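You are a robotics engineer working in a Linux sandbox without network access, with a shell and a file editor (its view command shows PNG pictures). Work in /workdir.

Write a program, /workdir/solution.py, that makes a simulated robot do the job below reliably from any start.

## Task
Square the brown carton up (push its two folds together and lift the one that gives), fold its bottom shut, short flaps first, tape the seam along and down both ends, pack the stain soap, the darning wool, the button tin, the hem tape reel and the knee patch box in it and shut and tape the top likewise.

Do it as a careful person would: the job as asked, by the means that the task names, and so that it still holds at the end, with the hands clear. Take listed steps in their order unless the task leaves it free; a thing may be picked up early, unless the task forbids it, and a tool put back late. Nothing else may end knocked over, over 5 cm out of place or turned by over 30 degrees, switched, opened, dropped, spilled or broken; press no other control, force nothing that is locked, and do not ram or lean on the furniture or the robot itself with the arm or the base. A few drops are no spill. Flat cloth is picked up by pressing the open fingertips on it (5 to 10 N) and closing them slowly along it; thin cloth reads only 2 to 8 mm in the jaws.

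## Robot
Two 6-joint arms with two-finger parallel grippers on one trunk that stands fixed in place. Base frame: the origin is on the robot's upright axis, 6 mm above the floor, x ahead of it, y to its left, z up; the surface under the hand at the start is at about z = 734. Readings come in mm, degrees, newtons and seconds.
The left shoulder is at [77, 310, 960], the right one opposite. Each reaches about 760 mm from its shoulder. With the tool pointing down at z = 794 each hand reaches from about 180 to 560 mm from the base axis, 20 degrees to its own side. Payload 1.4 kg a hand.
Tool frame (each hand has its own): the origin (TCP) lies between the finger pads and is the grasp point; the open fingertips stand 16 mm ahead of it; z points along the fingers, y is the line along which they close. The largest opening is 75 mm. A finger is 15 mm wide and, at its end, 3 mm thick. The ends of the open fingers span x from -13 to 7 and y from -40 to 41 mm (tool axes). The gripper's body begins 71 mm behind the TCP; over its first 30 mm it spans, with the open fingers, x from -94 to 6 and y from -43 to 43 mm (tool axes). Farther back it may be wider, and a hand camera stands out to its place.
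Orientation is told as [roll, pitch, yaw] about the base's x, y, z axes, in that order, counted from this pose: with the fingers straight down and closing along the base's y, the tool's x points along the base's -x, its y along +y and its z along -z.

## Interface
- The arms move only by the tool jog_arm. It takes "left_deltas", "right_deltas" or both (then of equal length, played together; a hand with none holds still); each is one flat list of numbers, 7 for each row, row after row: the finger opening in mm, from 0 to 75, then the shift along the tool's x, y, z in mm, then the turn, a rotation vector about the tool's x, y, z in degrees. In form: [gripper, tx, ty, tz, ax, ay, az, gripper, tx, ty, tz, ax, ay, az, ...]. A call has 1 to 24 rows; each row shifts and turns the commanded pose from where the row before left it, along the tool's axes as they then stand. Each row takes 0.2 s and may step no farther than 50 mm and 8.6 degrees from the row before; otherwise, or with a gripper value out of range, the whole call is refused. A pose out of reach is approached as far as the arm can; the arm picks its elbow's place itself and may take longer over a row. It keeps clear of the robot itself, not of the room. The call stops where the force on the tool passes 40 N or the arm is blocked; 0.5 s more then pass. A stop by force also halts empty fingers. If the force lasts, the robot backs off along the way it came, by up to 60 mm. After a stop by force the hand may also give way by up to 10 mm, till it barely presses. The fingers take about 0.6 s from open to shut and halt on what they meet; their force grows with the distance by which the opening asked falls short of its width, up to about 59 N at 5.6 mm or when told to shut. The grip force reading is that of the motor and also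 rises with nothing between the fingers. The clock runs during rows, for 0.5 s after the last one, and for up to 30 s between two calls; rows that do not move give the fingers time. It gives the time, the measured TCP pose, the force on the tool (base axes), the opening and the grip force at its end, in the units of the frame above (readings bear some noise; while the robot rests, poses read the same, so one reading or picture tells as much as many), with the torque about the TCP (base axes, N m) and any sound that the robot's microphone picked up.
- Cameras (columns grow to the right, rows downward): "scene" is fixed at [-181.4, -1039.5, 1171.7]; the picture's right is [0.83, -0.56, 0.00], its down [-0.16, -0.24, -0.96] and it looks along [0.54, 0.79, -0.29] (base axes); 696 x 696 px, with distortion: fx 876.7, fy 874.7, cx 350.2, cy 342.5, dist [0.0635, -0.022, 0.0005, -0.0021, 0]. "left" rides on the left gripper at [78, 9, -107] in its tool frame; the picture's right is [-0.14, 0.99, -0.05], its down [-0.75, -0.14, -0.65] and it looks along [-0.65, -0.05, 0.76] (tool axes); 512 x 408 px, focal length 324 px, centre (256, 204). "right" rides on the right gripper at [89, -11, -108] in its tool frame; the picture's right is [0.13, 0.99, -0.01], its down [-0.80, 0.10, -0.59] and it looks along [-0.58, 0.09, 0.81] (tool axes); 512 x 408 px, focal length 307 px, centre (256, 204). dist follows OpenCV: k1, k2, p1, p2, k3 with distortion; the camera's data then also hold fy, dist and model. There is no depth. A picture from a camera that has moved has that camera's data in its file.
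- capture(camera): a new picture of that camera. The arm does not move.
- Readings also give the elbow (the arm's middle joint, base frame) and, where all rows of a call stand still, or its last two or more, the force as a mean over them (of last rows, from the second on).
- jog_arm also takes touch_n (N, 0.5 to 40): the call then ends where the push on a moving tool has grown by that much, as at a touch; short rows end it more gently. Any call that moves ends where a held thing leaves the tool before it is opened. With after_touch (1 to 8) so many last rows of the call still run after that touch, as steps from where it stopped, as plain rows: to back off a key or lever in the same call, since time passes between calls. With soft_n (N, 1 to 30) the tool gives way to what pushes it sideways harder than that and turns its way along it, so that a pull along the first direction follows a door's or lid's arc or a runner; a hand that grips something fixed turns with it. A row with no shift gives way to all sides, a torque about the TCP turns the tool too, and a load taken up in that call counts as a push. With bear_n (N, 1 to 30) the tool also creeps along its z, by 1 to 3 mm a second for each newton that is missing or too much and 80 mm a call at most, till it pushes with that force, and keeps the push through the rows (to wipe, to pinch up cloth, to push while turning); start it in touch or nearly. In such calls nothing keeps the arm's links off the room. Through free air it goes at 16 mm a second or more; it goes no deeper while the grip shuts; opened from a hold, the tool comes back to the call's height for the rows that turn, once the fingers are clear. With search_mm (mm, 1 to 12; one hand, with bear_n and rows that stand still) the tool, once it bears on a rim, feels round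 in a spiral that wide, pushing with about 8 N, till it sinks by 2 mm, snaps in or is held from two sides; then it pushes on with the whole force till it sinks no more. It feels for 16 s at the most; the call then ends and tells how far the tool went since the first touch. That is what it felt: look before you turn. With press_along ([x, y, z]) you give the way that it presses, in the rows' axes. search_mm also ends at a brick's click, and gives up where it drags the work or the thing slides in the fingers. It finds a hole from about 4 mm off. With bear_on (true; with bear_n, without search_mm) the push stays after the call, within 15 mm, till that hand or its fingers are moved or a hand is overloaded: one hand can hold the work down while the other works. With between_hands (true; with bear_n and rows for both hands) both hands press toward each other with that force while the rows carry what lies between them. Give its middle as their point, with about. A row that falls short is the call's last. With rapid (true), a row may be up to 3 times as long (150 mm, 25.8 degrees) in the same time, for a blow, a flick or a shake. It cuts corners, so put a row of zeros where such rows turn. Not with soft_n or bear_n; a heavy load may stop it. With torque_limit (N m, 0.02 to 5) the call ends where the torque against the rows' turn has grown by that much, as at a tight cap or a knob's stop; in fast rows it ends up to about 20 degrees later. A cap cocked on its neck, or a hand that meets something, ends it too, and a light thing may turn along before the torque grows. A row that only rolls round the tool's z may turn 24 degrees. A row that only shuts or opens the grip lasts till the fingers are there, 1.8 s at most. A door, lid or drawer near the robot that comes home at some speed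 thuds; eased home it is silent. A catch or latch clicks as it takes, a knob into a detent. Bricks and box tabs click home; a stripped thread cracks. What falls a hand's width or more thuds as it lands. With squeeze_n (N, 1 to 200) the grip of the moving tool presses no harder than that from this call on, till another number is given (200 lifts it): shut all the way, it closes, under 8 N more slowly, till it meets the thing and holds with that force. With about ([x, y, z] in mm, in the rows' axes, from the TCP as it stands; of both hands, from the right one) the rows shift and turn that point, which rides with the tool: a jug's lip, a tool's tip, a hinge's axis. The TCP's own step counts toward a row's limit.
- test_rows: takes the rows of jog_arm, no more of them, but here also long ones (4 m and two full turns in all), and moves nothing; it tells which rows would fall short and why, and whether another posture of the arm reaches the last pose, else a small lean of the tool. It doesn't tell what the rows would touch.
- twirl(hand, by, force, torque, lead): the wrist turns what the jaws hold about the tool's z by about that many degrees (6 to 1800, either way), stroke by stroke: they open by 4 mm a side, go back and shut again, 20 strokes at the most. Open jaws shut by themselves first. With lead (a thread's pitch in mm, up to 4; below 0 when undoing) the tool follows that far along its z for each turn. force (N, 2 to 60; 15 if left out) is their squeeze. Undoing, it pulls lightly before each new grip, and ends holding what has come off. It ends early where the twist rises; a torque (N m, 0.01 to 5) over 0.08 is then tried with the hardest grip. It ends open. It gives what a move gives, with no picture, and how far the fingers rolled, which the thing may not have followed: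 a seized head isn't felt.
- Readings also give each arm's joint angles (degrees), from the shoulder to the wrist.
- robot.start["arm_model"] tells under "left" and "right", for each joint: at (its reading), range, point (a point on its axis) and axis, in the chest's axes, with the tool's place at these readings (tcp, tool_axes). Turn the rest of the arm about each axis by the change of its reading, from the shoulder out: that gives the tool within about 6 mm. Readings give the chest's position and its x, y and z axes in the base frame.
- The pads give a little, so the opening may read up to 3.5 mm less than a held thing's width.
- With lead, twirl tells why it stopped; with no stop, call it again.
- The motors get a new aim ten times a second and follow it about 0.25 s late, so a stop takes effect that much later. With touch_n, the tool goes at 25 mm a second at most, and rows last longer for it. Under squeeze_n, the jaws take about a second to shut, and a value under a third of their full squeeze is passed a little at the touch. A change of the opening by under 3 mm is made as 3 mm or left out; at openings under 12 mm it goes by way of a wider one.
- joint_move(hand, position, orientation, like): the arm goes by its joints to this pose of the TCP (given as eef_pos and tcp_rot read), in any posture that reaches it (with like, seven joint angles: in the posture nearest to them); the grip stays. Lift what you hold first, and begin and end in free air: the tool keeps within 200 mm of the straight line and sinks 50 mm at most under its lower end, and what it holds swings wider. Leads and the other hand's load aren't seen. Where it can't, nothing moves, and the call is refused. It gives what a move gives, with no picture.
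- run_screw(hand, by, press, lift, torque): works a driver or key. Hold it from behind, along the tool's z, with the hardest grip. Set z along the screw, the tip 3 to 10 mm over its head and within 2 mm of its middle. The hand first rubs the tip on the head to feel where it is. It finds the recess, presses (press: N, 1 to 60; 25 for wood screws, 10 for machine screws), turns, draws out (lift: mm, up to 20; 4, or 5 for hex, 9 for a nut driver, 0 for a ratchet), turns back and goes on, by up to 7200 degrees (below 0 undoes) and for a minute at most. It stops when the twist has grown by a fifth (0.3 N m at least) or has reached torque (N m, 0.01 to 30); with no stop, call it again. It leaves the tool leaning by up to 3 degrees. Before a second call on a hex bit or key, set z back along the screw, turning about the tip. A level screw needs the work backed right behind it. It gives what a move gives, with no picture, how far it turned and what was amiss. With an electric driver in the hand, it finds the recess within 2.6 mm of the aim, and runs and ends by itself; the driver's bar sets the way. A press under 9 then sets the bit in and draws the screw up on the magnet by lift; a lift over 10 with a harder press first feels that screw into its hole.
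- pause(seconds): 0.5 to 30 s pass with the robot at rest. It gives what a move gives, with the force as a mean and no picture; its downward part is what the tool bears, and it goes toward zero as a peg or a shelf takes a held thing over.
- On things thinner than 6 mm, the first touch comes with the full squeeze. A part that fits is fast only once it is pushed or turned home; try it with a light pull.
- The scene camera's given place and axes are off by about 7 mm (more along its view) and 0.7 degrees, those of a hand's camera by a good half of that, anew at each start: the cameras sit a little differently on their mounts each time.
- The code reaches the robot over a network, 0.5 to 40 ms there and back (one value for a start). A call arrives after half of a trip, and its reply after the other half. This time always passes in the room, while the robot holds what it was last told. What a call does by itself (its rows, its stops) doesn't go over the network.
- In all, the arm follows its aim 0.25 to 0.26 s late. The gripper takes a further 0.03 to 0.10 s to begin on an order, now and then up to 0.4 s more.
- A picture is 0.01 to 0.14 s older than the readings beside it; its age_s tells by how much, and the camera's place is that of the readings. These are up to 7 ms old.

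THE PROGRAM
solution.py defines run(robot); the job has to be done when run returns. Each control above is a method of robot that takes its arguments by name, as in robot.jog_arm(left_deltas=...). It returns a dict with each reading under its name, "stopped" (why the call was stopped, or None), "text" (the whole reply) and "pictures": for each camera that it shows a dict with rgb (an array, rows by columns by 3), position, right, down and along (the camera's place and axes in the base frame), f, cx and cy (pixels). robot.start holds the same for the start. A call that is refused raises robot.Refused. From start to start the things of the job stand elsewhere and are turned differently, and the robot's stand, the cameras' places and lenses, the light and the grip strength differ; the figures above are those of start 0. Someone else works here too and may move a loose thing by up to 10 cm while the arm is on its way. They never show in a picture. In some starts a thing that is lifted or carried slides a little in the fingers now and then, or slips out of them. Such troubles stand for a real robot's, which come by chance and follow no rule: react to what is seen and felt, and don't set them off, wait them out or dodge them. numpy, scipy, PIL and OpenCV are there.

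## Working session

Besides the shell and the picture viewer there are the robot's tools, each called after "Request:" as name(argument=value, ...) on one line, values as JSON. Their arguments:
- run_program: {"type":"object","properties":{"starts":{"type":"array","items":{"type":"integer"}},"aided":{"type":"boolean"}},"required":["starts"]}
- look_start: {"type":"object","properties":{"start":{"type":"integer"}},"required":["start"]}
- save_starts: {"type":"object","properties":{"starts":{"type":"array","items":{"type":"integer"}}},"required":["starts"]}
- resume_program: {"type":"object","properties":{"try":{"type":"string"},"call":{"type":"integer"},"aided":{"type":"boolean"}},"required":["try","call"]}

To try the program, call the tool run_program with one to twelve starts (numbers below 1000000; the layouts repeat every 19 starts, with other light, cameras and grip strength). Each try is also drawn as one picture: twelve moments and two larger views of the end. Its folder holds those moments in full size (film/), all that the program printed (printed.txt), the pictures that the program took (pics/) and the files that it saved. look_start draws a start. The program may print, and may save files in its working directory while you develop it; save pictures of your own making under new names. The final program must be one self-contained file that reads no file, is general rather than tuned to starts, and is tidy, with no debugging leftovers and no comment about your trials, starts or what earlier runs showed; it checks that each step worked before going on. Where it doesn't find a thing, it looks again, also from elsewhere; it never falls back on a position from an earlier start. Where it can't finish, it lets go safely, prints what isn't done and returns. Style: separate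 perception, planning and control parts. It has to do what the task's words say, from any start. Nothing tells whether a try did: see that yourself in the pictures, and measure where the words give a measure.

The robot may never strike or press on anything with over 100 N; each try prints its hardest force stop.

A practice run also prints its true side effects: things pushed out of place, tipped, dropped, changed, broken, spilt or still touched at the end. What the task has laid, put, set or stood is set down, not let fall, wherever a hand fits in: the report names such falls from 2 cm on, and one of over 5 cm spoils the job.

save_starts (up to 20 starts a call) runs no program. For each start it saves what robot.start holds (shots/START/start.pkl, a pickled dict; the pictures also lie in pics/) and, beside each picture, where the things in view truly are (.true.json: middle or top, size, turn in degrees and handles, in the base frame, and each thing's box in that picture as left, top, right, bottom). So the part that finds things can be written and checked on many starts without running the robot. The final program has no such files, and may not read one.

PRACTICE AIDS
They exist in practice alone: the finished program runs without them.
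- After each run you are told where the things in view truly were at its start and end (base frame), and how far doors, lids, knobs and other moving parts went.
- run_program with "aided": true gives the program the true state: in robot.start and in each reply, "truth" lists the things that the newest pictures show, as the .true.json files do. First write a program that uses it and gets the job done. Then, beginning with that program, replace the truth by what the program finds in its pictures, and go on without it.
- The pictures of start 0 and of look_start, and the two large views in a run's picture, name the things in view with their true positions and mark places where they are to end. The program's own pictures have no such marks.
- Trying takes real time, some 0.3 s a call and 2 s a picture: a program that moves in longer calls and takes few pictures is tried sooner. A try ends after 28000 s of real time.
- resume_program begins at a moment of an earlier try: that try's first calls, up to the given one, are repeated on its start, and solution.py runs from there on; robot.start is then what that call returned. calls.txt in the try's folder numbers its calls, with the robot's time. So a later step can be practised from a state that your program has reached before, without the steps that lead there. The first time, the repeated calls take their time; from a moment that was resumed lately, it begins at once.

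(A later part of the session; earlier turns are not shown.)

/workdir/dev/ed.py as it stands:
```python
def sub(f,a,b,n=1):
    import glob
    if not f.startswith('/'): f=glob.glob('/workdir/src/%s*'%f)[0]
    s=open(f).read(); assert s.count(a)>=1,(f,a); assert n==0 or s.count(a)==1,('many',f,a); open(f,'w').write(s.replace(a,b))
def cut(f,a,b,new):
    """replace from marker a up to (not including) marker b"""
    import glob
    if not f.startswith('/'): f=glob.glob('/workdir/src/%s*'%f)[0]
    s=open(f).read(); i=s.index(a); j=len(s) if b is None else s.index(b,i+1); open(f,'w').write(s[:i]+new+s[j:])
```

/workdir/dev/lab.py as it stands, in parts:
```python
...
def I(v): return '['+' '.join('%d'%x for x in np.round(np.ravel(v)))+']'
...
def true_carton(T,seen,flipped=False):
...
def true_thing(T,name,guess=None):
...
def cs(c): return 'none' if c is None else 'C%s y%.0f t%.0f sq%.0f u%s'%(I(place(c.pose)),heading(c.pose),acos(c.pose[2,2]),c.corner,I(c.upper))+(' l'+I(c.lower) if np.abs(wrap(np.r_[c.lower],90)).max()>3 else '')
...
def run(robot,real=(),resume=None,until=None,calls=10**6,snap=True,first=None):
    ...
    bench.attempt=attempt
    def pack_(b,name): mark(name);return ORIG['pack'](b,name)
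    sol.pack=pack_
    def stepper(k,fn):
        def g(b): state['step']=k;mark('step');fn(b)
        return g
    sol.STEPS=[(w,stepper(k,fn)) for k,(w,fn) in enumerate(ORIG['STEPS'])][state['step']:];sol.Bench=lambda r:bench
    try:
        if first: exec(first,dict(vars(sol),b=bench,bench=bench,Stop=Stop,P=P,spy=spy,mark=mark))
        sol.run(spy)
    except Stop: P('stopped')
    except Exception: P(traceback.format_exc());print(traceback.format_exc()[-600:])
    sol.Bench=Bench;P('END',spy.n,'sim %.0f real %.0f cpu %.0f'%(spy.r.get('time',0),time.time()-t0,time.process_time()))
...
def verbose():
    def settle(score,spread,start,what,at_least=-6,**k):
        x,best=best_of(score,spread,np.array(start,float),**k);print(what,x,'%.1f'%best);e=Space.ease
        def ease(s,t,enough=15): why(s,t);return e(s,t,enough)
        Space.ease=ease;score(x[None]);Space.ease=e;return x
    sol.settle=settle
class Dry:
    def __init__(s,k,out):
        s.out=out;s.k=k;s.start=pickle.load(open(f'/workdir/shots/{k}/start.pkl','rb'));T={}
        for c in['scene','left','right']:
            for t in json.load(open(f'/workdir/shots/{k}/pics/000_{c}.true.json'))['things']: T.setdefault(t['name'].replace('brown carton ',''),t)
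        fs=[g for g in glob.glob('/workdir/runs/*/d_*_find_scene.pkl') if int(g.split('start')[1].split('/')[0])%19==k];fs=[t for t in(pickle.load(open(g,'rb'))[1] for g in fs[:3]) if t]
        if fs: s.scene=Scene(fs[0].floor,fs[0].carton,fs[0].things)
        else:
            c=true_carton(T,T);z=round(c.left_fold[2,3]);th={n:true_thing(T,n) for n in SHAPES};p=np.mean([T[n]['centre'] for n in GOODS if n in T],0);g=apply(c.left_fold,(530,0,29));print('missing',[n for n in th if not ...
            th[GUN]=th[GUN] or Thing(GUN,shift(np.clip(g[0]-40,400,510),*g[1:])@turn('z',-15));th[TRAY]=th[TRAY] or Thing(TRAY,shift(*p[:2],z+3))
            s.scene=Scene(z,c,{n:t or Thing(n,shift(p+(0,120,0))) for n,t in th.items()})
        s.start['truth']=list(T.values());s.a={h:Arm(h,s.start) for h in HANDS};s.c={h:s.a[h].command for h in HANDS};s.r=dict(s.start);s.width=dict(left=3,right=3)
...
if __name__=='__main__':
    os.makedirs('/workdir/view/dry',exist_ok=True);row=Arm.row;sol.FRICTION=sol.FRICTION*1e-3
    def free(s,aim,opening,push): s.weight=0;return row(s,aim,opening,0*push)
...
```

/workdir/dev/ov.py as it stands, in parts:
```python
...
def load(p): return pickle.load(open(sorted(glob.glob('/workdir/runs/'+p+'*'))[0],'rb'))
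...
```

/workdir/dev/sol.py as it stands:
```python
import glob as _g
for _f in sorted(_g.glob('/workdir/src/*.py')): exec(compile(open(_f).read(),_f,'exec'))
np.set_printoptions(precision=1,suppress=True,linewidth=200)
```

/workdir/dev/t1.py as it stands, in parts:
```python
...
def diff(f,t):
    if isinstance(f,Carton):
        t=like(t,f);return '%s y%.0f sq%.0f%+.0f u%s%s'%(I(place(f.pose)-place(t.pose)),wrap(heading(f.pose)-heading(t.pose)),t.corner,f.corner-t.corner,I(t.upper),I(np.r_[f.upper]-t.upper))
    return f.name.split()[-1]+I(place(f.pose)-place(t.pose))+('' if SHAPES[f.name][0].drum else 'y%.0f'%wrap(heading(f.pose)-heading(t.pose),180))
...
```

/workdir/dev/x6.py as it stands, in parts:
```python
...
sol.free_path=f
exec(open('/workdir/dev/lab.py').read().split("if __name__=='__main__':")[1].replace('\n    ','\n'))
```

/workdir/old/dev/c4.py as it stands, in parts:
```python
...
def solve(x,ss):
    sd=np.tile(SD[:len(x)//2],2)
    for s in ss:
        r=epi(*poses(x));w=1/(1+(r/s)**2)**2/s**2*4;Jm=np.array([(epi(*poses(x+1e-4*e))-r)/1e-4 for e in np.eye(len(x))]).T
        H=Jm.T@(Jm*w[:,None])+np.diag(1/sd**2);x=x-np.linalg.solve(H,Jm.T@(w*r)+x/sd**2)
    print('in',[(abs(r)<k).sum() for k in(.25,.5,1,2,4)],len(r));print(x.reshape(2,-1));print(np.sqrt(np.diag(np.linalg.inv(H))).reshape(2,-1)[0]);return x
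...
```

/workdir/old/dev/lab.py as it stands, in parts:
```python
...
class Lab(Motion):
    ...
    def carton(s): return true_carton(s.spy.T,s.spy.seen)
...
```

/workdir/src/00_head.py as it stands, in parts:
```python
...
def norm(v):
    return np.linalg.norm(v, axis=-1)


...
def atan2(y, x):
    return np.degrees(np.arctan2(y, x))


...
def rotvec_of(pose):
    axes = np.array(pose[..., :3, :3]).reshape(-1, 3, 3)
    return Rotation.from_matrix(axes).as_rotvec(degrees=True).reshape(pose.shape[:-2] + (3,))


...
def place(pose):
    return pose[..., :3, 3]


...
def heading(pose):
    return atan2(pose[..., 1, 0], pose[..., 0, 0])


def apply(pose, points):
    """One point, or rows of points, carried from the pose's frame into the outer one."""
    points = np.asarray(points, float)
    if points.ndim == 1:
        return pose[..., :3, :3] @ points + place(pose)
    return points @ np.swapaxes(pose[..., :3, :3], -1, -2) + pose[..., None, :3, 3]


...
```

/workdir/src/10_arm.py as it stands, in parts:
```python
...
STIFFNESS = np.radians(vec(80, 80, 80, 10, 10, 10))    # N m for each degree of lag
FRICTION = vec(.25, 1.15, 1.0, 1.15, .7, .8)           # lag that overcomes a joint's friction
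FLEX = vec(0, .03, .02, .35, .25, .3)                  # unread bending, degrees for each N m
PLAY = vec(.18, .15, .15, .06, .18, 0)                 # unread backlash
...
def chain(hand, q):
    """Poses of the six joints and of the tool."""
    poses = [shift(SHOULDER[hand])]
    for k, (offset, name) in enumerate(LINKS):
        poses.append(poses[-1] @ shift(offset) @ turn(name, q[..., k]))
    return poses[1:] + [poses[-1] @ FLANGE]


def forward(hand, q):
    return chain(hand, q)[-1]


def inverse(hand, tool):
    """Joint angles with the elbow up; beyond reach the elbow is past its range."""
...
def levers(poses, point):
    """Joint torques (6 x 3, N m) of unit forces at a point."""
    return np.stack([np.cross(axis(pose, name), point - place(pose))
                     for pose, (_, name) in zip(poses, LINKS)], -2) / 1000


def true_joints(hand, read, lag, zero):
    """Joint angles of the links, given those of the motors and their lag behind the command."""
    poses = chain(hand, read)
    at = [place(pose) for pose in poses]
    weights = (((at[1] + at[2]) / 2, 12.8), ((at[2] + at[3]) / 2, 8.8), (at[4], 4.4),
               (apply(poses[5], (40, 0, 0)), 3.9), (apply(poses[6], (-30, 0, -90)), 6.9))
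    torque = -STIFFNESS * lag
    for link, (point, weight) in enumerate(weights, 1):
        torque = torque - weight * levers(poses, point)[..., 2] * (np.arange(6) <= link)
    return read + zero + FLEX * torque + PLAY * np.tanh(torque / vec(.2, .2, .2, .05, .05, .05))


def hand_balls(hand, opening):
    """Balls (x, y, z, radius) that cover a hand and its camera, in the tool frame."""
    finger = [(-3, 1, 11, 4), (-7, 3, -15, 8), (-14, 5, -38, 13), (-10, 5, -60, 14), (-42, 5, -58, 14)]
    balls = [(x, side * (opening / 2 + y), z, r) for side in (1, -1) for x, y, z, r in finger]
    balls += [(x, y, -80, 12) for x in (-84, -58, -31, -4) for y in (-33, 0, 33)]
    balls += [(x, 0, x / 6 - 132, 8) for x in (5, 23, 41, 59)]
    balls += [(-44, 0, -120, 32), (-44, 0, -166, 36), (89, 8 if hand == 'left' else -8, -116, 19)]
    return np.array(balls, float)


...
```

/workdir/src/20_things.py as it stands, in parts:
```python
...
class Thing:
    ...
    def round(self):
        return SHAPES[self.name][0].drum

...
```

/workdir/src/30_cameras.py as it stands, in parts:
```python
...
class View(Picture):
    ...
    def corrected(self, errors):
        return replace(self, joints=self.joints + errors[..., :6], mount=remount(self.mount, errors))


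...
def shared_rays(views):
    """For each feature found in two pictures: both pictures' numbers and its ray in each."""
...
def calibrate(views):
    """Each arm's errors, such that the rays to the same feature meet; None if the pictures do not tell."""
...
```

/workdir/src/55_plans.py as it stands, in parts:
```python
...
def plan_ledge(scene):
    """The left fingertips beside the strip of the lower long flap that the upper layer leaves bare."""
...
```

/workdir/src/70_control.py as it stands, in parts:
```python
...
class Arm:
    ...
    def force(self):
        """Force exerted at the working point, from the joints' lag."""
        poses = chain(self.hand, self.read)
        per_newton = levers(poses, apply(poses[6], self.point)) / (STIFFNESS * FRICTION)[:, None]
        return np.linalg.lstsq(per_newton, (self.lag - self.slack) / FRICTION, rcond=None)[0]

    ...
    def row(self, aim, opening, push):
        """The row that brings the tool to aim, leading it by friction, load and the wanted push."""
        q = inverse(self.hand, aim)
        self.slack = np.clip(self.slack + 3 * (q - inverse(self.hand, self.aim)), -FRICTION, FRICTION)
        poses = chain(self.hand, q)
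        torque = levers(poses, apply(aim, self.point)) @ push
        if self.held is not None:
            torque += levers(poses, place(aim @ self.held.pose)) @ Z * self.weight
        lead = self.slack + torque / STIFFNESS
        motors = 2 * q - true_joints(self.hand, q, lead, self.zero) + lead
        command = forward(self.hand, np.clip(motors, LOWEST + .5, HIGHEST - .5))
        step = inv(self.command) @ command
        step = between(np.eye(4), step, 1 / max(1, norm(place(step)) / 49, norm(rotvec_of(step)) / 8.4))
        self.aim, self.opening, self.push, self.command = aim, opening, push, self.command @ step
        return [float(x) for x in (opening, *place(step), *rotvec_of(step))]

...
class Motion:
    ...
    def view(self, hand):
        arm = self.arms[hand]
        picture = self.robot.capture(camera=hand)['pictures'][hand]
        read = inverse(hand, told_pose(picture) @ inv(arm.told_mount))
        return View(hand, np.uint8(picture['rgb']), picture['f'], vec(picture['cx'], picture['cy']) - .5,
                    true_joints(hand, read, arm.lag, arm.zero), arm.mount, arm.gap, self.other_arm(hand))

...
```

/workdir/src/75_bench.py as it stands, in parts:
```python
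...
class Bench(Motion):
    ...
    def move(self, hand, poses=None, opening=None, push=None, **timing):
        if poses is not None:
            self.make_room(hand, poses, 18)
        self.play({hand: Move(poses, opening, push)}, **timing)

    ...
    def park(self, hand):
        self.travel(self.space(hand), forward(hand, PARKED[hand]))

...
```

```bash
cd /workdir && cat > dev/g1.py <<'E'
from sol import *
import glob
np.set_printoptions(precision=2,suppress=True,linewidth=170)
def grav(hand,read):
    poses=chain(hand,read);at=[place(p) for p in poses]
    W=(((at[1]+at[2])/2,12.8),((at[2]+at[3])/2,8.8),(at[4],4.4),(apply(poses[5],(40,0,0)),3.9),(apply(poses[6],(-30,0,-90)),6.9))
    return sum(-w*levers(poses,p)[...,2]*(np.arange(6)<=l) for l,(p,w) in enumerate(W,1))
if __name__=='__main__':
  for f in sorted(glob.glob('/workdir/runs/061*/lag.txt')):
    D=np.loadtxt(f)
    for h in(0,1):
        d=D[D[:,1]==h];read,lag,sl=d[:,4:10],d[:,10:16],d[:,16:22];G=grav(HANDS[h],read);o=''
        for j in range(6):
            ok=np.abs(sl[:,j])>.99*FRICTION[j];s=np.sign(sl[ok,j]);A=np.c_[s,np.ones(ok.sum())];x=np.linalg.lstsq(A,lag[ok,j],rcond=None)[0]
            o+=' | %.2f %5.2f (%.2f)'%(*x,np.std(A@x-lag[ok,j]))
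        print(f[-10:-8],HANDS[h][0],o)
E
dev/py dev/g1.py
```

```text
20 l  | 0.39 -0.03 (0.09) | 1.19  0.07 (0.42) | 1.30 -0.17 (0.28) | 1.43 -0.03 (0.27) | 0.87 -0.02 (0.17) | 0.94 -0.05 (0.17)
20 r  | 0.49  0.14 (0.13) | 1.23  0.09 (0.35) | 1.19 -0.19 (0.29) | 1.42 -0.02 (0.22) | 1.04  0.06 (0.28) | 0.90  0.09 (0.12)
21 l  | 0.51 -0.04 (0.07) | 1.48 -0.03 (0.43) | 1.08 -0.20 (0.25) | 1.25 -0.09 (0.25) | 0.97  0.02 (0.10) | 0.72 -0.05 (0.19)
21 r  | 0.39  0.04 (0.12) | 1.08 -0.09 (0.28) | 1.00  0.09 (0.24) | 1.49 -0.17 (0.26) | 1.03 -0.02 (0.14) | 0.80 -0.04 (0.19)
22 l  | 0.44  0.05 (0.13) | 1.24  0.14 (0.43) | 1.08 -0.26 (0.21) | 1.15 -0.15 (0.34) | 1.04 -0.10 (0.15) | 0.83 -0.01 (0.33)
22 r  | 0.53  0.07 (0.12) | 1.19  0.01 (0.44) | 1.20 -0.28 (0.23) | 1.15  0.09 (0.66) | 0.88  0.05 (0.08) | 0.73 -0.08 (0.43)
23 l  | 0.43 -0.07 (0.16) | 1.25 -0.08 (0.22) | 1.07 -0.12 (0.27) | 1.24 -0.16 (0.63) | 1.18  0.06 (0.16) | 0.94 -0.10 (0.19)
23 r  | 0.48  0.00 (0.07) | 1.24 -0.17 (0.30) | 1.07  0.16 (0.24) | 1.44 -0.31 (0.28) | 1.11 -0.04 (0.12) | 0.98 -0.00 (0.19)
24 l  | 0.42 -0.04 (0.09) | 1.22 -0.00 (0.23) | 1.05 -0.06 (0.22) | 1.32  0.01 (0.16) | 1.22  0.06 (0.16) | 0.84  0.00 (0.14)
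24 r  | 0.58  0.07 (0.12) | 1.35  0.03 (0.41) | 1.04 -0.20 (0.45) | 1.29  0.04 (0.39) | 1.20  0.06 (0.16) | 0.77  0.04 (0.18)
25 l  | 0.49 -0.06 (0.13) | 1.22  0.16 (0.21) | 1.01 -0.17 (0.27) | 1.31 -0.13 (0.25) | 1.34  0.01 (0.08) | 0.94 -0.17 (0.19)
25 r  | 0.41  0.08 (0.13) | 1.18  0.05 (0.27) | 1.02 -0.21 (0.20) | 1.27  0.12 (0.30) | 0.97 -0.00 (0.17) | 0.83  0.07 (0.18)
```

```bash
cd /workdir && cat > dev/g2.py <<'E'
from g1 import *
import matplotlib;matplotlib.use('Agg');import matplotlib.pyplot as plt
E
cat > dev/g2.py <<'E'
from g1 import *
for j in range(6):
  X=[];R=[];GG=[]
  for f in sorted(glob.glob('/workdir/runs/061*/lag.txt')):
    D=np.loadtxt(f)
    for h in(0,1):
        d=D[D[:,1]==h];read,lag,sl=d[:,4:10],d[:,10:16],d[:,16:22];G=grav(HANDS[h],read)
        ok=(np.abs(sl[:,j])>.99*FRICTION[j])&(np.abs(np.diff(read[:,j],prepend=read[0,j]))>3);s=np.sign(sl[ok,j]);g=G[ok,j];A=np.c_[s,s*np.abs(g),np.ones(ok.sum()),g];y=lag[ok,j];w=np.ones(len(y))
        for _ in range(8):
            x=np.linalg.solve((A.T*w)@A+np.eye(4)*.01,(A.T*w)@y);r=A@x-y;w=1/(1+(r/.15)**2)
        X.append(x);R+=list(r);GG+=list(g)
  print(j+1,np.mean(X,0),np.std(X,0),'res',np.percentile(np.abs(R),[50,80,95]),'G',np.percentile(GG,[5,50,95]))
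E
dev/py dev/g2.py
```

```text
1 [0.47 0.   0.01 0.  ] [0.06 0.   0.07 0.  ] res [0.06 0.13 0.26] G [0. 0. 0.]
2 [ 0.44  0.14  0.02 -0.04] [0.26 0.05 0.18 0.03] res [0.06 0.18 0.39] G [ 2.48  6.57 11.17]
3 [ 0.46  0.12 -0.16  0.01] [0.44 0.08 0.65 0.13] res [0.1  0.32 0.56] G [4.48 5.35 5.75]
4 [ 1.1   0.38  0.03 -0.06] [0.26 0.34 0.15 0.21] res [0.09 0.26 0.48] G [-0.14  0.61  1.15]
5 [ 1.03  0.17  0.01 -0.07] [0.17 0.2  0.06 0.13] res [0.07 0.13 0.26] G [-0.54  0.09  0.58]
6 [ 0.88 -0.07 -0.04 -0.35] [0.07 0.3  0.07 0.49] res [0.09 0.21 0.34] G [-0.05  0.    0.06]
```

```bash
cd /workdir && dev/py - <<'E'
from ed import *
sub('10',"FRICTION = vec(.25, 1.15, 1.0, 1.15, .7, .8)           # lag that overcomes a joint's friction\n","""FRICTION = vec(.45, .45, .45, 1.05, 1, .85)            # lag that overcomes a joint's friction
DRAG = vec(.13, .13, .12, .4, .2, 0)                   # more of that lag for each N m of load
""")
cut('10',"def true_joints","def hand_balls",'''def gravity(poses):
    """Joint torques of the arm's own weight."""
    at = [place(pose) for pose in poses]
    weights = (((at[1] + at[2]) / 2, 12.8), ((at[2] + at[3]) / 2, 8.8), (at[4], 4.4),
               (apply(poses[5], (40, 0, 0)), 3.9), (apply(poses[6], (-30, 0, -90)), 6.9))
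    return -sum(weight * levers(poses, point)[..., 2] * (np.arange(6) <= link)
                for link, (point, weight) in enumerate(weights, 1))


def true_joints(hand, read, lag, zero):
    """Joint angles of the links, given those of the motors and their lag behind the command."""
    torque = gravity(chain(hand, read)) - STIFFNESS * lag
    return read + zero + FLEX * torque + PLAY * np.tanh(torque / vec(.2, .2, .2, .05, .05, .05))


''')
sub('70',"""        self.slack = np.clip(self.slack + 3 * (q - inverse(self.hand, self.aim)), -FRICTION, FRICTION)
""","")
sub('70',"""        lead = self.slack + torque""","""        friction = FRICTION + DRAG * np.abs(gravity(poses) - torque)
        self.slack = np.clip(self.slack + 3 * (q - inverse(self.hand, self.aim)), -friction, friction)
        lead = self.slack + torque""")
sub('70',"""        per_newton = levers(poses, apply(poses[6], self.point)) / (STIFFNESS * FRICTION)[:, None]
        return np.linalg.lstsq(per_newton, (self.lag - self.slack) / FRICTION, rcond=None)[0]""","""        doubt = FRICTION + DRAG * np.abs(gravity(poses))
        per_newton = levers(poses, apply(poses[6], self.point)) / (STIFFNESS * doubt)[:, None]
        return np.linalg.lstsq(per_newton, (self.lag - self.slack) / doubt, rcond=None)[0]""")
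sub('/workdir/dev/lab.py',"sol.FRICTION=sol.FRICTION*1e-3","sol.FRICTION=sol.FRICTION*1e-3;sol.DRAG=sol.DRAG*0")
sub('/workdir/dev/lab.py',"        if first: exec(first,","        if first: exec(open('/workdir/dev/'+first).read() if first.endswith('.py') else first,")
E
cat > dev/h1.py <<'E'
ledge=plan_ledge(b.scene)
b.park('right');b.go('left',ledge(-140,40),0)
rng=np.random.default_rng(0);p=vec(-140,40)
for k in range(12):
    a=rng.uniform(0,360) if k%2 else atan2(*(vec(-140,40)-p)[::-1])
    for j in range(6):
        p=p+2*vec(cos(a),sin(a));b.move('left',ledge(*p),rows=2)
    b.move('left',rows=6)
raise Stop
E
dev/use "first='h1.py',real='all',resume='061_start20'"
```

```text
(no output)
```

Request:
resume_program(try="061_start20", call=62, aided=true)

```text
start 20: the program ran to its end; ended at 218 s after 87 calls; force stops 0; side effects: none; picture: runs/062_start20/film.png
truly, at the start (base frame, mm): stain soap middle [466.0, 32.0, 757.0], turned -96.0 degrees; brown carton inside top [409.0, -153.0, 816.0], turned -117.0 degrees; darning wool middle [561.0, 55.0, 763.0], turned 8.0 degrees; button tin middle [335.0, 49.0, 757.0], turned 97.0 degrees; hem tape reel middle [454.0, 135.0, 757.0], turned -34.0 degrees; knee patch box middle [373.0, 132.0, 754.0], turned -39.0 degrees; brown carton front bottom flap middle [370.0, -133.0, 739.0], turned to 0.0 degrees (shut 90.0, open 0.0); brown carton left bottom flap middle [389.0, -104.0, 746.0], turned to 0.0 degrees (shut 90.0, open 0.0); brown carton back bottom flap middle [302.0, -267.0, 748.0], turned to 0.0 degrees (shut 90.0, open 0.0); brown carton left wall middle [465.0, -142.0, 746.0], turned to 2.0 degrees (shut 90.0, open 0.0); brown carton back wall middle [381.0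, -307.0, 748.0], turned to 178.0 degrees (shut 90.0, open 0.0); brown carton right bottom flap middle [290.0, -300.0, 742.0], turned to -0.0 degrees (shut 90.0, open 0.0); brown carton right wall middle [365.0, -339.0, 742.0], turned to 2.0 degrees (shut 90.0, open 0.0); brown carton left top flap middle [541.0, -181.0, 746.0], turned to 0.0 degrees (shut 90.0, open 0.0); brown carton front top flap middle [528.0, -214.0, 739.0], turned to 0.0 degrees (shut 90.0, open 0.0); brown carton back top flap middle [460.0, -348.0, 748.0], turned to 0.0 degrees (shut 90.0, open 0.0)
truly, at the end (base frame, mm): stain soap middle [466.0, 32.0, 757.0], turned -96.0 degrees; brown carton inside top [409.0, -153.0, 816.0], turned -117.0 degrees; darning wool middle [561.0, 55.0, 763.0], turned 8.0 degrees; button tin middle [335.0, 49.0, 757.0], turned 97.0 degrees; hem tape reel middle [454.0, 135.0, 757.0], turned -34.0 degrees; knee patch box middle [373.0, 132.0, 754.0], turned -39.0 degrees; brown carton left bottom flap middle [389.0, -104.0, 746.0], turned to 0.0 degrees (shut 90.0, open 0.0); brown carton left wall middle [465.0, -142.0, 746.0], turned to 2.0 degrees (shut 90.0, open 0.0); brown carton back bottom flap middle [302.0, -267.0, 748.0], turned to 0.0 degrees (shut 90.0, open 0.0); brown carton right bottom flap middle [290.0, -300.0, 742.0], turned to -0.0 degrees (shut 90.0, open 0.0); brown carton back wall middle [381.0, -307.0, 748.0], turned to 178.0 degrees (shut 90.0, open 0.0); brown carton left top flap middle [541.0, -181.0, 746.0], turned to 0.0 degrees (shut 90.0, open 0.0); brown carton front top flap middle [528.0, -214.0, 739.0], turned to 0.0 degrees (shut 90.0, open 0.0); brown carton right wall middle [365.0, -339.0, 742.0], turned to 2.0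 degrees (shut 90.0, open 0.0); goods board middle [457.0, 82.0, 740.0], turned -94.0 degrees; brown carton back top flap middle [460.0, -348.0, 748.0], turned to 0.0 degrees (shut 90.0, open 0.0)
truly, parts that move: brown carton front bottom flap turns from 90 (shut) to 0 (open) degrees: 0 at the start, 0 to 0 on the way, 0 at the end; brown carton left bottom flap turns from 90 (shut) to 0 (open) degrees: 0 at the start, 0 to 0 on the way, 0 at the end; brown carton back bottom flap turns from 90 (shut) to 0 (open) degrees: 0 at the start, 0 to 0 on the way, 0 at the end; brown carton left wall turns from 90 (shut) to 0 (open) degrees: 2 at the start, 2 to 2 on the way, 2 at the end; brown carton back wall turns from 90 (shut) to 0 (open) degrees: 178 at the start, 178 to 178 on the way, 178 at the end; brown carton right bottom flap turns from 90 (shut) to 0 (open) degrees: -0 at the start, -0 to -0 on the way, -0 at the end; brown carton right wall turns from 90 (shut) to 0 (open) degrees: 2 at the start, 2 to 2 on the way, 2 at the end; brown carton left top flap turns from 90 (shut) to 0 (open) degrees: 0 at the start, 0 to 0 on the way, 0 at the end
```

```bash
cd /workdir && cat > dev/g3.py <<'E'
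from g1 import *
import sys,cv2
D=np.loadtxt('/workdir/runs/%s/lag.txt'%sys.argv[1]);d=D[(D[:,1]==0)&(D[:,2]==0)];read,lag,sl=d[:,4:10],d[:,10:16],d[:,16:22]
im=np.full((900,1000,3),255,np.uint8);aim=read+lag-sl
for j in range(6):
    y0=75+150*j;cv2.line(im,(0,y0),(1000,y0),(200,200,200))
    for v,c in((lag[:,j],(0,0,255)),(sl[:,j],(0,160,0)),(read[:,j]-read[:,j].mean(),(255,0,0)),(aim[:,j]-read[:,j].mean(),(0,0,0))):
        P=np.c_[np.arange(len(v))*1000/len(v),y0-v*40].astype(np.int32);cv2.polylines(im,[P],False,c,1)
cv2.imwrite('/workdir/view/a.png',im)
e=place(forward('left',aim))-place(forward('left',read));print(e.mean(0),e.std(0),np.abs(e).max(0))
E
dev/py dev/g3.py 062_start20
```

```text
[ 1.12 -2.43  3.24] [1.27 1.25 1.47] [4.32 4.72 8.28]
```

View /workdir/view/a.png

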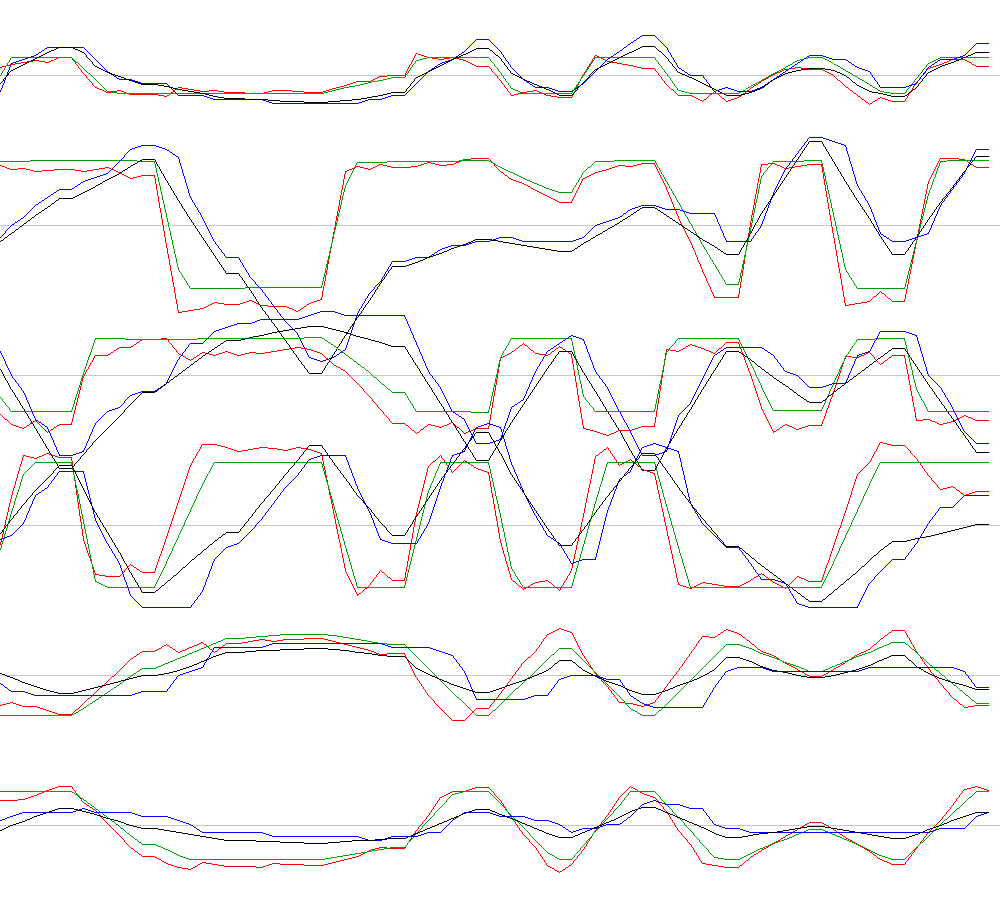

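```bash
cd /workdir && cat > dev/st.py <<'E'
from sol import *
import sol,lab,pickle,glob
from lab import I,cs
np.set_printoptions(precision=1,suppress=True,linewidth=170)
def state(p): return pickle.load(open(sorted(glob.glob('/workdir/runs/'+p+'*'))[0],'rb'))['bench']
def dry(k,n=0):
    fs=sorted(glob.glob('/workdir/view/dry/%d_*.pkl'%k),key=lambda f:int(f.split('_')[-1][:-4]));return pickle.load(open(fs[n],'rb'))
E
dev/py - <<'E'
from st import *
lab.verbose()
for r in ('060_start22/s_','060_start20/s_'):
    sc=state(r)['scene'];print(cs(sc.carton));plan_ledge(sc)
print([ (k,I(apply(dry(k).carton.left_fold,(124,-125,0))[:2]),round(heading(dry(k).carton.pose))) for k in range(19)])
E
```

```text
Traceback (most recent call last):
  File "<stdin>", line 4, in <module>
AttributeError: 'NoneType' object has no attribute 'carton'
```

```bash
cd /workdir && dev/py - <<'E'
from st import *
lab.verbose()
for r in ('060_start22/s_006','060_start20/s_006'):
    sc=state(r)['scene'];print(cs(sc.carton));plan_ledge(sc)
print([ (k,I(apply(dry(k,1).carton.left_fold,(124,-125,0))[:2]),round(heading(dry(k,1).carton.pose))) for k in range(19)])
E
grep -h -A1 "find_scene" runs/061*/log.txt | cut -c1-60; sed -n '/^def calibrate/,$p' src/30_cameras.py
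```

```text
C[389 -303 738] y-100 t90 sq2 u[0 0 0 0]
hold the flat carton down [ 0.  30.8 85.1] -7.3
l [260 -206 744] q [-63 56 23 -42 -31 106] room 12 floor 13 block 5 (#0 None ball [-84 33 -80 12]) all 5
l [272 -208 748] q [-62 56 21 -40 -32 107] room 11 floor 17 block 15 (#26 card ball [-4 -33 -80 12]) all 15
C[419 -244 739] y-118 t89 sq2 u[0 0 0 0]
hold the flat carton down [33.7 42.  90. ] 3.4
l [317 -116 747] q [-56 46 35 -35 -21 109] room 9 floor 23 block 33 (#2 None ball 6) all 23
l [328 -121 751] q [-55 46 32 -32 -22 110] room 8 floor 27 block 32 (#2 None ball 6) all 27
62 == find_scene 732.2 C[419 -245 738] y-118 t89 sq2 u[0 0 0
      true 737.0 C[415 -240 744] y-117 t90 sq2 u[0 0 0 0] ['
--
64 == find_scene 726.5 C[467 -255 733] y-104 t89 sq2 u[0 0 0
      true 731.0 C[474 -255 737] y-104 t90 sq2 u[0 0 0 0] ['
--
63 == find_scene 732.5 C[389 -304 739] y-100 t90 sq2 u[0 0 0
      true 733.0 C[407 -297 739] y-99 t90 sq2 u[0 0 0 0] ['[
--
63 == find_scene 748.2 C[502 -113 754] y-99 t90 sq2 u[0 0 0 
      true 749.0 C[508 -121 755] y-99 t90 sq2 u[0 0 0 0] ['[
--
66 == find_scene 733.0 C[452 -192 739] y-97 t89 sq2 u[0 0 0 
      true 742.0 C[459 -192 748] y-97 t90 sq2 u[0 0 0 0] ['[
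--
62 == find_scene 730.3 C[491 -160 736] y-88 t89 sq2 u[0 0 0 
      true 737.0 C[495 -132 744] y-84 t90 sq2 u[0 0 0 0] ['[
def calibrate(views):
    """Each arm's errors, such that the rays to the same feature meet; None if the pictures do not tell."""
    pairs = shared_rays(views)
    if len(pairs) < 200:
        return None
    first, second, first_rays, second_rays = map(np.array, zip(*pairs))

    def misses(errors):
        poses = np.array([view.corrected(errors[HANDS.index(view.hand)]).pose for view in views])
        a = np.einsum('nij,nj->ni', poses[first, :3, :3], first_rays)
        b = np.einsum('nij,nj->ni', poses[second, :3, :3], second_rays)
        base = place(poses)[second] - place(poses)[first]
        across = np.cross(base, a)
        return views[0].focal * (across * b).sum(1) / np.hypot(norm(across), norm(np.cross(base, b)))

    usual = np.tile([1.5] * 6 + [3] * 3 + [.3] * 3, 2)
    errors = np.zeros((2, 12))
    for scale in (30, 20, 15, 10, 7, 5, 4, 3, 3, 2, 2, 2, 1.5, 1.5, 1, 1):
        miss = misses(errors)
        slopes = np.array([misses(errors + 1e-4 * step) - miss for step in np.eye(24).reshape(24, 2, 12)]) / 1e-4
        weighted = slopes * (2 / scale / (1 + (miss / scale)**2))**2
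        errors -= np.linalg.solve(weighted @ slopes.T + np.diag(usual**-2),
                                  weighted @ miss + errors.ravel() / usual**2).reshape(2, 12)
    return dict(zip(HANDS, errors)) if (np.abs(misses(errors)) < 1).mean() > .3 else NoneTraceback (most recent call last):
  File "<stdin>", line 5, in <module>
AttributeError: 'NoneType' object has no attribute 'carton'
```

```bash
cd /workdir && dev/seg 061 25 61 62 330 | grep -v "go:43"; sed -n '1,/^def calibrate/p' src/30_cameras.py
```

```text
cal {'left': array([-3. ,  0.8, -0.8, -5.5, -1.1, -0.7, -0.5, -2. ,  1.7, -0. , -0.1, -0.1]), 'right': array([-3.9,  0.6,  0.1,  1.9,  0.8, -1.8, -1.9, -4.2,  1.5,  0.4, -0.4, -0.3])}
62 == find_thing [537 -471 758] y7 (2.2s) 
      true [561 -442 766] y9
62 == find_thing [500 137 748] y2 (1.9s) 
      true [485 163 757] y5
62 == find_thing [370 181 756] y-23 (2.2s) 
      true [353 201 763] y-20
62 == find_thing [380 106 749] y28 (0.5s) 
      true [368 126 757] y22
62 == find_thing [476 213 749] y22 (0.5s) 
      true [458 238 757] y22
62 == find_thing [553 220 745] y-34 (1.6s) 
      true [535 250 754] y-31
62 == find_scene 730.3 C[491 -160 736] y-88 t89 sq2 u[0 0 0 0] ['[474 170 731] y22', '[537 -471 758] y7', '[500 137 748] y2', '[370 181 756] y-23', '[380 106 749] y28', '[476 213 749] y22', '[553 220 745] y-34'] (15.5s) 
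      true 737.0 C[495 -132 744] y-84 t90 sq2 u[0 0 0 0] ['[561 -442 766] y9', '[458 196 740] y25', '[485 163 757] y-175', '[353 201 763] y160', '[368 126 757] y10', '[458 238 757] y-122', '[535 250 754] y-31']
MARK 62 step sim 111 real 128
stopped
END 62 sim 111 real 128 cpu 22
# ============================================================== perception: cameras

FINGER = np.array([(8, -1, 18), (-9, -1, 18), (8, 5, 18), (9, -2, -66), (-50, -2, -66), (9, 24, -60), (-50, 24, -60)])
RAIL = CORNERS * (52, 95, 10) + (-42, 0, -75)
SLANTS = 12


class Picture:
    """Has rgb, focal, centre, pose, and free: the pixels that show the room."""

    def project(self, points):
        """Columns and rows of points in the picture."""
        own = (points - place(self.pose)) @ self.pose[:3, :3]
        return self.centre + self.focal * own[..., :2] / np.maximum(own[..., 2:], 1)

    def rays(self, pixels):
        return unit(np.c_[(pixels - self.centre) / self.focal, np.ones(len(pixels))])

    def pixel(self, spots):
        """Indices of the pixels nearest to columns and rows."""
        return tuple(np.int16(np.clip(spot + .5, 0, size - 1)) for spot, size in zip(spots[::-1], self.free.shape))

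    def colours(self, points):
        """The colours of points; not a number where the picture does not show them."""
        pixel = self.pixel(np.moveaxis(self.project(points), -1, 0))
        return np.where(self.free[pixel][..., None], self.rgb[pixel], np.float32('nan'))

    def outline(self, points):
        return cv2.convexHull(np.int32(np.clip(self.project(points), -5000, 5000)))

    @cached_property
    def edges(self):
        """For each slant, the distance from each pixel to the nearest edge of about that slant, in quarter pixels."""
        smooth = cv2.GaussianBlur(np.log(self.rgb + np.float32(40)), (0, 0), 1)
        channels = cv2.transform(smooth, np.array([[1, 1, 1], [3, -3, 0], [1.2, 1.2, -2.4]]) / 3)
        dx, dy = cv2.Sobel(channels, -1, 1, 0), cv2.Sobel(channels, -1, 0, 1)
        xx, xy, yy = (np.einsum('ijk,ijk->ij', a, b) for a, b in ((dx, dx), (dx, dy), (dy, dy)))
        across = atan2(cv2.GaussianBlur(2 * xy, (0, 0), 1.5), cv2.GaussianBlur(xx - yy, (0, 0), 1.5)) / 2
        strength = 1000 * np.sqrt(xx + yy)
        grain = max(np.percentile(strength[self.free], 30), 15)
        strength -= cv2.morphologyEx(cv2.blur(strength, (3, 3)), cv2.MORPH_OPEN, np.ones((7, 7))).clip(0, strength)
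        ridges = cv2.Canny(np.int16(strength * cos(across)), np.int16(strength * sin(across)), 3 * grain, 5 * grain,
                           L2gradient=True)
        rows, columns = np.nonzero(ridges * self.free)
        distances = np.ones((SLANTS, *ridges.shape), np.uint8)
        for k, plain in enumerate(distances):
            like = np.abs(wrap(across[rows, columns] + 90 - 180 * k / SLANTS, 180)) < 15
            plain[rows[like], columns[like]] = 0
            plain[:] = np.minimum(cv2.distanceTransform(plain, cv2.DIST_L2, 3), 60) * 4
        return distances


@dataclass(eq=False)
class View(Picture):
    """A hand camera's picture, with the arm as it stood."""
    hand: str
    rgb: np.ndarray
    focal: float
    centre: np.ndarray
    joints: np.ndarray
    mount: np.ndarray
    opening: float
    other: tuple

    @cached_property
    def pose(self):
        return forward(self.hand, self.joints) @ self.mount

    @cached_property
    def free(self):
        free = np.ones(self.rgb.shape[:2], np.uint8)
        finger = FINGER + Y * self.opening / 2
        for part in (RAIL, finger, finger * (1, -1, 1)):
            cv2.fillConvexPoly(free, self.outline(apply(self.pose @ inv(self.mount), part)), 0)
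        return cv2.erode(free, np.ones((9, 9)), borderValue=0) > 0

    def corrected(self, errors):
        return replace(self, joints=self.joints + errors[..., :6], mount=remount(self.mount, errors))


class Overhead(Picture):
    """What lies at one height, as if seen from far above: the middle colour of all the views of each spot."""

    def __init__(self, views, height):
        self.focal, self.centre = 10000, vec(289.5, 149.5)
        self.pose = frame(vec(480, -170, height + 20000), -Z, -Y)
        rows, columns = np.mgrid[:300, :580]
        spots = apply(self.pose, 2 * vec(columns - self.centre[0], rows - self.centre[1], self.focal))
        colours = np.sort([np.uint8(np.nan_to_num(view.colours(spots).clip(0, 254), nan=255)) for view in views], 0)
        count = (colours < 255).sum(0)
        self.rgb = np.take_along_axis(colours, count[None] // 2, 0)[0]
        self.free = cv2.erode(np.uint8(count[..., 0] > 0), np.ones((5, 5)), borderValue=0) > 0


def remount(mount, errors):
    """An arm's errors are six joint zeros, then the shift and turn of its camera."""
    return shift(errors[..., 6:9]) @ mount @ spin(errors[..., 9:])


def shared_rays(views):
    """For each feature found in two pictures: both pictures' numbers and its ray in each."""
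    sift = cv2.SIFT_create(nfeatures=700, contrastThreshold=.015)
    greys = [cv2.cvtColor(view.rgb, cv2.COLOR_RGB2GRAY) for view in views]
    masks = {}
    for hand in HANDS:
        usual = np.percentile([grey for grey, view in zip(greys, views) if view.hand == hand], 70, axis=0)
        masks[hand] = cv2.erode(np.uint8(usual > .55 * np.percentile(usual, 70)), np.ones((9, 9)))
    found, pairs = [], []
    for i, (view, grey) in enumerate(zip(views, greys)):
        spots, looks = sift.detectAndCompute(grey, masks[view.hand])
        if len(spots) < 5:
            continue
        rays = view.rays(np.array([spot.pt for spot in spots]) - .25)
        looks = np.sqrt(looks / looks.sum(1, keepdims=True))
        for j, their_rays, their_looks in found:
            unlike = 1 - looks @ their_looks.T
            nearest, ranked = unlike.argmin(1), np.partition(unlike, 1, axis=1)
            sure = (ranked[:, 0] < .6 * ranked[:, 1]) & (unlike.argmin(0)[nearest] == np.arange(len(rays)))
            pairs += [(i, j, a, b) for a, b in zip(rays[sure], their_rays[nearest[sure]])]
        found.append((i, rays, looks))
    return pairs


def calibrate(views):
```

```bash
cd /workdir && cat > dev/k1.py <<'E'
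from st import *
import sys
for f in sorted(glob.glob('/workdir/runs/%s/d_*calibrate.pkl'%sys.argv[1])):
    views=pickle.load(open(f,'rb'));pairs=shared_rays(views);e=calibrate(views);errors=np.array([e[h] for h in HANDS])
    first,second,fr,sr=map(np.array,zip(*pairs));H=np.array([v.hand=='right' for v in views])*1;kind=H[first]+H[second]
    def misses(errors):
        poses=np.array([view.corrected(errors[HANDS.index(view.hand)]).pose for view in views])
        a=np.einsum('nij,nj->ni',poses[first,:3,:3],fr);b=np.einsum('nij,nj->ni',poses[second,:3,:3],sr)
        base=place(poses)[second]-place(poses)[first];across=np.cross(base,a)
        return views[0].focal*(across*b).sum(1)/np.hypot(norm(across),norm(np.cross(base,b)))
    m=misses(errors);S=np.array([misses(errors+1e-4*s)-m for s in np.eye(24).reshape(24,2,12)])/1e-4;W=S*(2/(1+m**2))**2
    C=np.linalg.inv(W@S.T+np.diag(np.tile([1.5]*6+[3]*3+[.3]*3,2)**-2.))
    print(f.split('/')[3],[(int((kind==k).sum()),int((np.abs(m[kind==k])<1).sum()),int((np.abs(m[kind==k])<3).sum())) for k in range(3)],errors[:,:6].ravel(),'sdJ1',np.sqrt(np.diag(C))[[0,12]].round(2).tolist())
E
dev/py dev/k1.py '061*'; ls runs/061_start25 runs/061_start25/pics | head -30; head -c 600 runs/061_start25/calls.txt
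```

```text
061_start20 [(1820, 940, 1132), (1929, 715, 797), (1829, 1056, 1138)] [-0.6  0.4 -0.4 -2.8 -0.3  0.6 -1.3  0.2 -0.2 -1.2  1.  -0.3] sdJ1 [0.02, 0.03]
061_start21 [(2197, 1150, 1350), (2712, 939, 1054), (2586, 1420, 1560)] [ 0.2  0.4 -0.4  1.2  0.2 -1.1  0.3  0.2  0.1  0.8 -0.5 -1.7] sdJ1 [0.02, 0.03]
061_start22 [(2503, 1434, 1655), (2095, 760, 896), (875, 308, 393)] [-0.9 -0.1 -0.2  1.2 -0.4  1.3 -0.5  0.7 -1.   4.5 -2.5  2.4] sdJ1 [0.02, 0.02]
061_start23 [(2728, 1459, 1684), (3059, 1202, 1327), (1778, 830, 913)] [ 0.4  0.1 -0.7  2.7  0.5  4.6  0.2  0.1 -0.3  0.7  1.1  2.5] sdJ1 [0.02, 0.02]
061_start24 [(2734, 1324, 1552), (1587, 431, 505), (958, 379, 472)] [ 0.5  0.7  0.2  0.2 -1.  -3.8 -0.5  0.8  0.4  0.1  1.3  0.1] sdJ1 [0.03, 0.03]
061_start25 [(2162, 999, 1317), (2281, 884, 1094), (1014, 408, 495)] [-3.   0.8 -0.8 -5.5 -1.1 -0.7 -3.9  0.6  0.1  1.9  0.8 -1.8] sdJ1 [0.02, 0.02]
runs/061_start25:
calls.txt
d_0062_calibrate.pkl
d_0062_find_scene.pkl
d_0062_find_thing.pkl
film
film.png
lag.txt
log.txt
pics
printed.txt
s_0002.pkl
s_0062.pkl
solution.py

runs/061_start25/pics:
000_left.json
000_left.png
000_right.json
000_right.png
000_scene.json
000_scene.png
006_left.json
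006_left.png
009_left.json
009_left.png
011_left.json
011_left.png
014_left.json
014_left.png
1 0.8 s joint_move
2 1.5 s joint_move
3 5.2 s jog_arm
4 9.2 s jog_arm
5 9.2 s capture
6 11.8 s jog_arm
7 11.8 s capture
8 15.2 s jog_arm
9 15.2 s capture
10 18.1 s jog_arm
11 18.1 s capture
12 20.5 s jog_arm
13 20.5 s capture
14 25.2 s jog_arm
15 25.2 s capture
16 29.4 s jog_arm
17 29.4 s capture
18 34.8 s jog_arm
19 36.3 s jog_arm
20 36.3 s capture
21 39.1 s jog_arm
22 39.1 s capture
23 41.9 s jog_arm
24 41.9 s capture
25 44.6 s jog_arm
26 44.6 s capture
27 47.4 s jog_arm
28 47.4 s capture
29 49.8 s jog_arm
30 49.8 s capture
31 53.2 s jog_arm
32 53.2 s capture
33 58.0 s jog_arm
34 60.6 s jog_
```

Request:
save_starts(starts=[25,22,44,63,1000,1001,5003,77777])

```text
shots/25: start.pkl, pics/000_scene.true.json, pics/000_right.true.json, pics/000_left.true.json
shots/22: start.pkl, pics/000_scene.true.json, pics/000_right.true.json, pics/000_left.true.json
shots/44: start.pkl, pics/000_scene.true.json, pics/000_right.true.json, pics/000_left.true.json
shots/63: start.pkl, pics/000_scene.true.json, pics/000_right.true.json, pics/000_left.true.json
shots/1000: start.pkl, pics/000_scene.true.json, pics/000_right.true.json, pics/000_left.true.json
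shots/1001: start.pkl, pics/000_scene.true.json, pics/000_right.true.json, pics/000_left.true.json
shots/5003: start.pkl, pics/000_scene.true.json, pics/000_right.true.json, pics/000_left.true.json
shots/77777: start.pkl, pics/000_scene.true.json, pics/000_right.true.json, pics/000_left.true.json
```

```bash
cd /workdir && dev/py - <<'E'
from st import *
import json
for k in (6,25,44,63,3,22,1000,12,1001,13,5003,77777,10):
    S=pickle.load(open(f'shots/{k}/start.pkl','rb'));T={}
    for c in ['scene','left','right']:
        for t in json.load(open(f'shots/{k}/pics/000_{c}.true.json'))['things']: T.setdefault(t['name'].replace('brown carton ',''),t)
    o=[]
    for h in HANDS:
        a=Arm(h,S);D=inv(forward(h,a.read))@a.read_pose;o+=[norm(place(D)).round(1),norm(rotvec_of(D)).round(1)]
    print(k,k%19,S['chest position'],S['chest axes'][0],o,cs(lab.true_carton(T,T)),lab.ts(lab.true_thing(T,GUN)),[ (S['pictures'][h]['f'],S['pictures'][h].get('dist')) for h in HANDS])
E
```

```text
6 6 [0.0, -0.1, 960.0] [1.0, 0.0, 0.0] [np.float64(0.5), np.float64(0.1), np.float64(0.6), np.float64(0.1)] C[495 -132 738] y-84 t90 sq2 u[0 0 0 0] none [(359.7, None), (293.5, None)]
25 6 [0.0, 0.1, 960.0] [1.0, 0.0002, 0.0] [np.float64(0.3), np.float64(0.1), np.float64(0.4), np.float64(0.1)] C[495 -132 744] y-84 t90 sq2 u[0 0 0 0] none [(362.2, None), (308.3, None)]
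44 6 [-0.1, -0.0, 960.0] [1.0, 0.0002, 0.0] [np.float64(0.3), np.float64(0.1), np.float64(0.3), np.float64(0.0)] C[495 -132 751] y-84 t90 sq2 u[0 0 0 0] none [(291.1, None), (355.2, None)]
63 6 [-0.2, 0.2, 960.3] [1.0, 0.0, 0.0] [np.float64(0.3), np.float64(0.0), np.float64(0.4), np.float64(0.1)] C[495 -132 745] y-84 t90 sq2 u[0 0 0 0] none [(294.0, None), (307.3, None)]
3 3 [-0.0, 0.1, 960.2] [1.0, 0.0, 0.0] [np.float64(0.3), np.float64(0.1), np.float64(0.4), np.float64(0.0)] C[407 -297 743] y-99 t90 sq2 u[0 0 0 0] none [(368.9, None), (317.1, None)]
22 3 [-0.1, -0.2, 960.0] [1.0, -0.0001, 0.0] [np.float64(0.3), np.float64(0.1), np.float64(0.1), np.float64(0.0)] C[407 -297 739] y-99 t90 sq2 u[0 0 0 0] none [(315.9, None), (350.2, None)]
1000 12 [0.1, -0.0, 960.0] [1.0, -0.0003, 0.0] [np.float64(0.3), np.float64(0.0), np.float64(0.2), np.float64(0.0)] C[524 -174 750] y-72 t90 sq2 u[0 0 0 0] none [(334.3, None), (341.4, None)]
12 12 [0.1, 0.0, 960.1] [1.0, -0.0003, 0.0] [np.float64(0.3), np.float64(0.1), np.float64(0.4), np.float64(0.1)] C[524 -174 751] y-72 t90 sq2 u[0 0 0 0] none [(305.6, None), (312.2, None)]
1001 13 [-0.1, -0.1, 960.1] [1.0, -0.0003, 0.0] [np.float64(0.3), np.float64(0.1), np.float64(0.3), np.float64(0.1)] C[523 -211 740] y-72 t90 sq2 u[0 0 0 0] none [(342.6, None), (348.4, None)]
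13 13 [0.1, 0.0, 960.0] [1.0, -0.0003, 0.0] [np.float64(0.1), np.float64(0.0), np.float64(0.2), np.float64(0.1)] C[523 -211 739] y-72 t90 sq2 u[0 0 0 0] none [(352.7, None), (291.2, None)]
5003 6 [-0.1, 0.0, 959.8] [1.0, 0.0002, 0.0] [np.float64(0.6), np.float64(0.1), np.float64(0.4), np.float64(0.0)] C[495 -132 753] y-84 t90 sq2 u[0 0 0 0] none [(349.1, None), (364.0, None)]
77777 10 [0.1, -0.0, 960.0] [1.0, -0.0002, 0.0] [np.float64(0.3), np.float64(0.0), np.float64(0.4), np.float64(0.1)] C[536 -197 752] y-81 t90 sq2 u[0 0 0 0] none [(326.7, None), (319.2, None)]
10 10 [-0.1, -0.0, 960.1] [1.0, -0.0002, 0.0] [np.float64(0.3), np.float64(0.0), np.float64(0.3), np.float64(0.1)] C[536 -197 749] y-81 t90 sq2 u[0 0 0 0] none [(291.2, None), (306.5, None)]
```

```bash
cd /workdir && cat > dev/k2.py <<'E'
from st import *
import sys,os
def load(f):
    c='/workdir/view/pairs_%s.pkl'%f.split('/')[3]
    if not os.path.exists(c):
        views=pickle.load(open(f,'rb'));pickle.dump(([replace(v,rgb=None) for v in views],list(map(np.array,zip(*shared_rays(views))))),open(c,'wb'))
    return pickle.load(open(c,'rb'))
def fit(views,P,usual,x0=None,scales=(30,20,15,10,7,5,4,3,3,2,2,2,1.5,1.5,1,1),pose=None):
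    first,second,fr,sr=P;H=np.array([v.hand=='right' for v in views])*1;n=len(usual);usual=np.tile(usual,2)*1.
    pose=pose or (lambda v,e:v.corrected(e).pose)
    def misses(errors):
        poses=np.array([pose(v,errors[h]) for v,h in zip(views,H)])
        a=np.einsum('nij,nj->ni',poses[first,:3,:3],fr);b=np.einsum('nij,nj->ni',poses[second,:3,:3],sr)
        base=place(poses)[second]-place(poses)[first];across=np.cross(base,a)
        return views[0].focal*(across*b).sum(1)/np.hypot(norm(across),norm(np.cross(base,b)))
    e=np.zeros((2,n)) if x0 is None else x0.copy()
    for sc in scales:
        m=misses(e);S=np.array([misses(e+1e-4*s)-m for s in np.eye(2*n).reshape(2*n,2,n)])/1e-4;W=S*(2/sc/(1+(m/sc)**2))**2
        e-=np.linalg.solve(W@S.T+np.diag(usual**-2),W@m+e.ravel()/usual**2).reshape(2,n)
    m=misses(e);kind=H[first]+H[second]
    return e,m,[(int((np.abs(m[kind==k])<1).sum()),int((np.abs(m[kind==k])<3).sum())) for k in range(3)]
if __name__=='__main__':
  for f in sorted(glob.glob('/workdir/runs/%s/d_*calibrate.pkl'%sys.argv[1])):
    views,P=load(f);print(f.split('/')[3])
    for u in ([1.5]*6,[.01,1.5,1.5,1.5,1.5,1.5]):
        e,m,c=fit(views,P,np.r_[u,[3]*3,[.3]*3]);print('  ',c,e[:,:6].ravel())
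    e,m,c=fit(views,P,np.r_[[1.5]*6,[3]*3,[.3]*3],e,(3,2,2,1.5,1,1,1,1));print('  ',c,e[:,:6].ravel())
E
dev/py dev/k2.py '061_start2[25]'
```

```text
061_start22
   [(1434, 1655), (760, 896), (308, 393)] [-0.9 -0.1 -0.2  1.2 -0.4  1.3 -0.5  0.7 -1.   4.5 -2.5  2.4]
   [(1415, 1655), (687, 895), (234, 394)] [-0.  -0.2  0.1  1.1 -0.4  1.5 -0.   0.7 -1.2  4.2 -2.4  2.4]
   [(1434, 1655), (759, 896), (308, 393)] [-0.9 -0.1 -0.2  1.2 -0.4  1.3 -0.5  0.7 -1.   4.6 -2.5  2.4]
061_start25
   [(999, 1317), (884, 1094), (408, 495)] [-3.   0.8 -0.8 -5.5 -1.1 -0.7 -3.9  0.6  0.1  1.9  0.8 -1.8]
   [(977, 1318), (364, 792), (188, 398)] [ 0.   1.  -0.5 -5.5 -1.  -0.9 -0.   2.8 -7.6  8.1 -0.2 -0.2]
   [(1012, 1320), (854, 1089), (422, 499)] [-2.9  0.8 -0.7 -5.6 -1.1 -0.7 -3.8  0.8 -0.4  2.3  0.8 -1.7]
```

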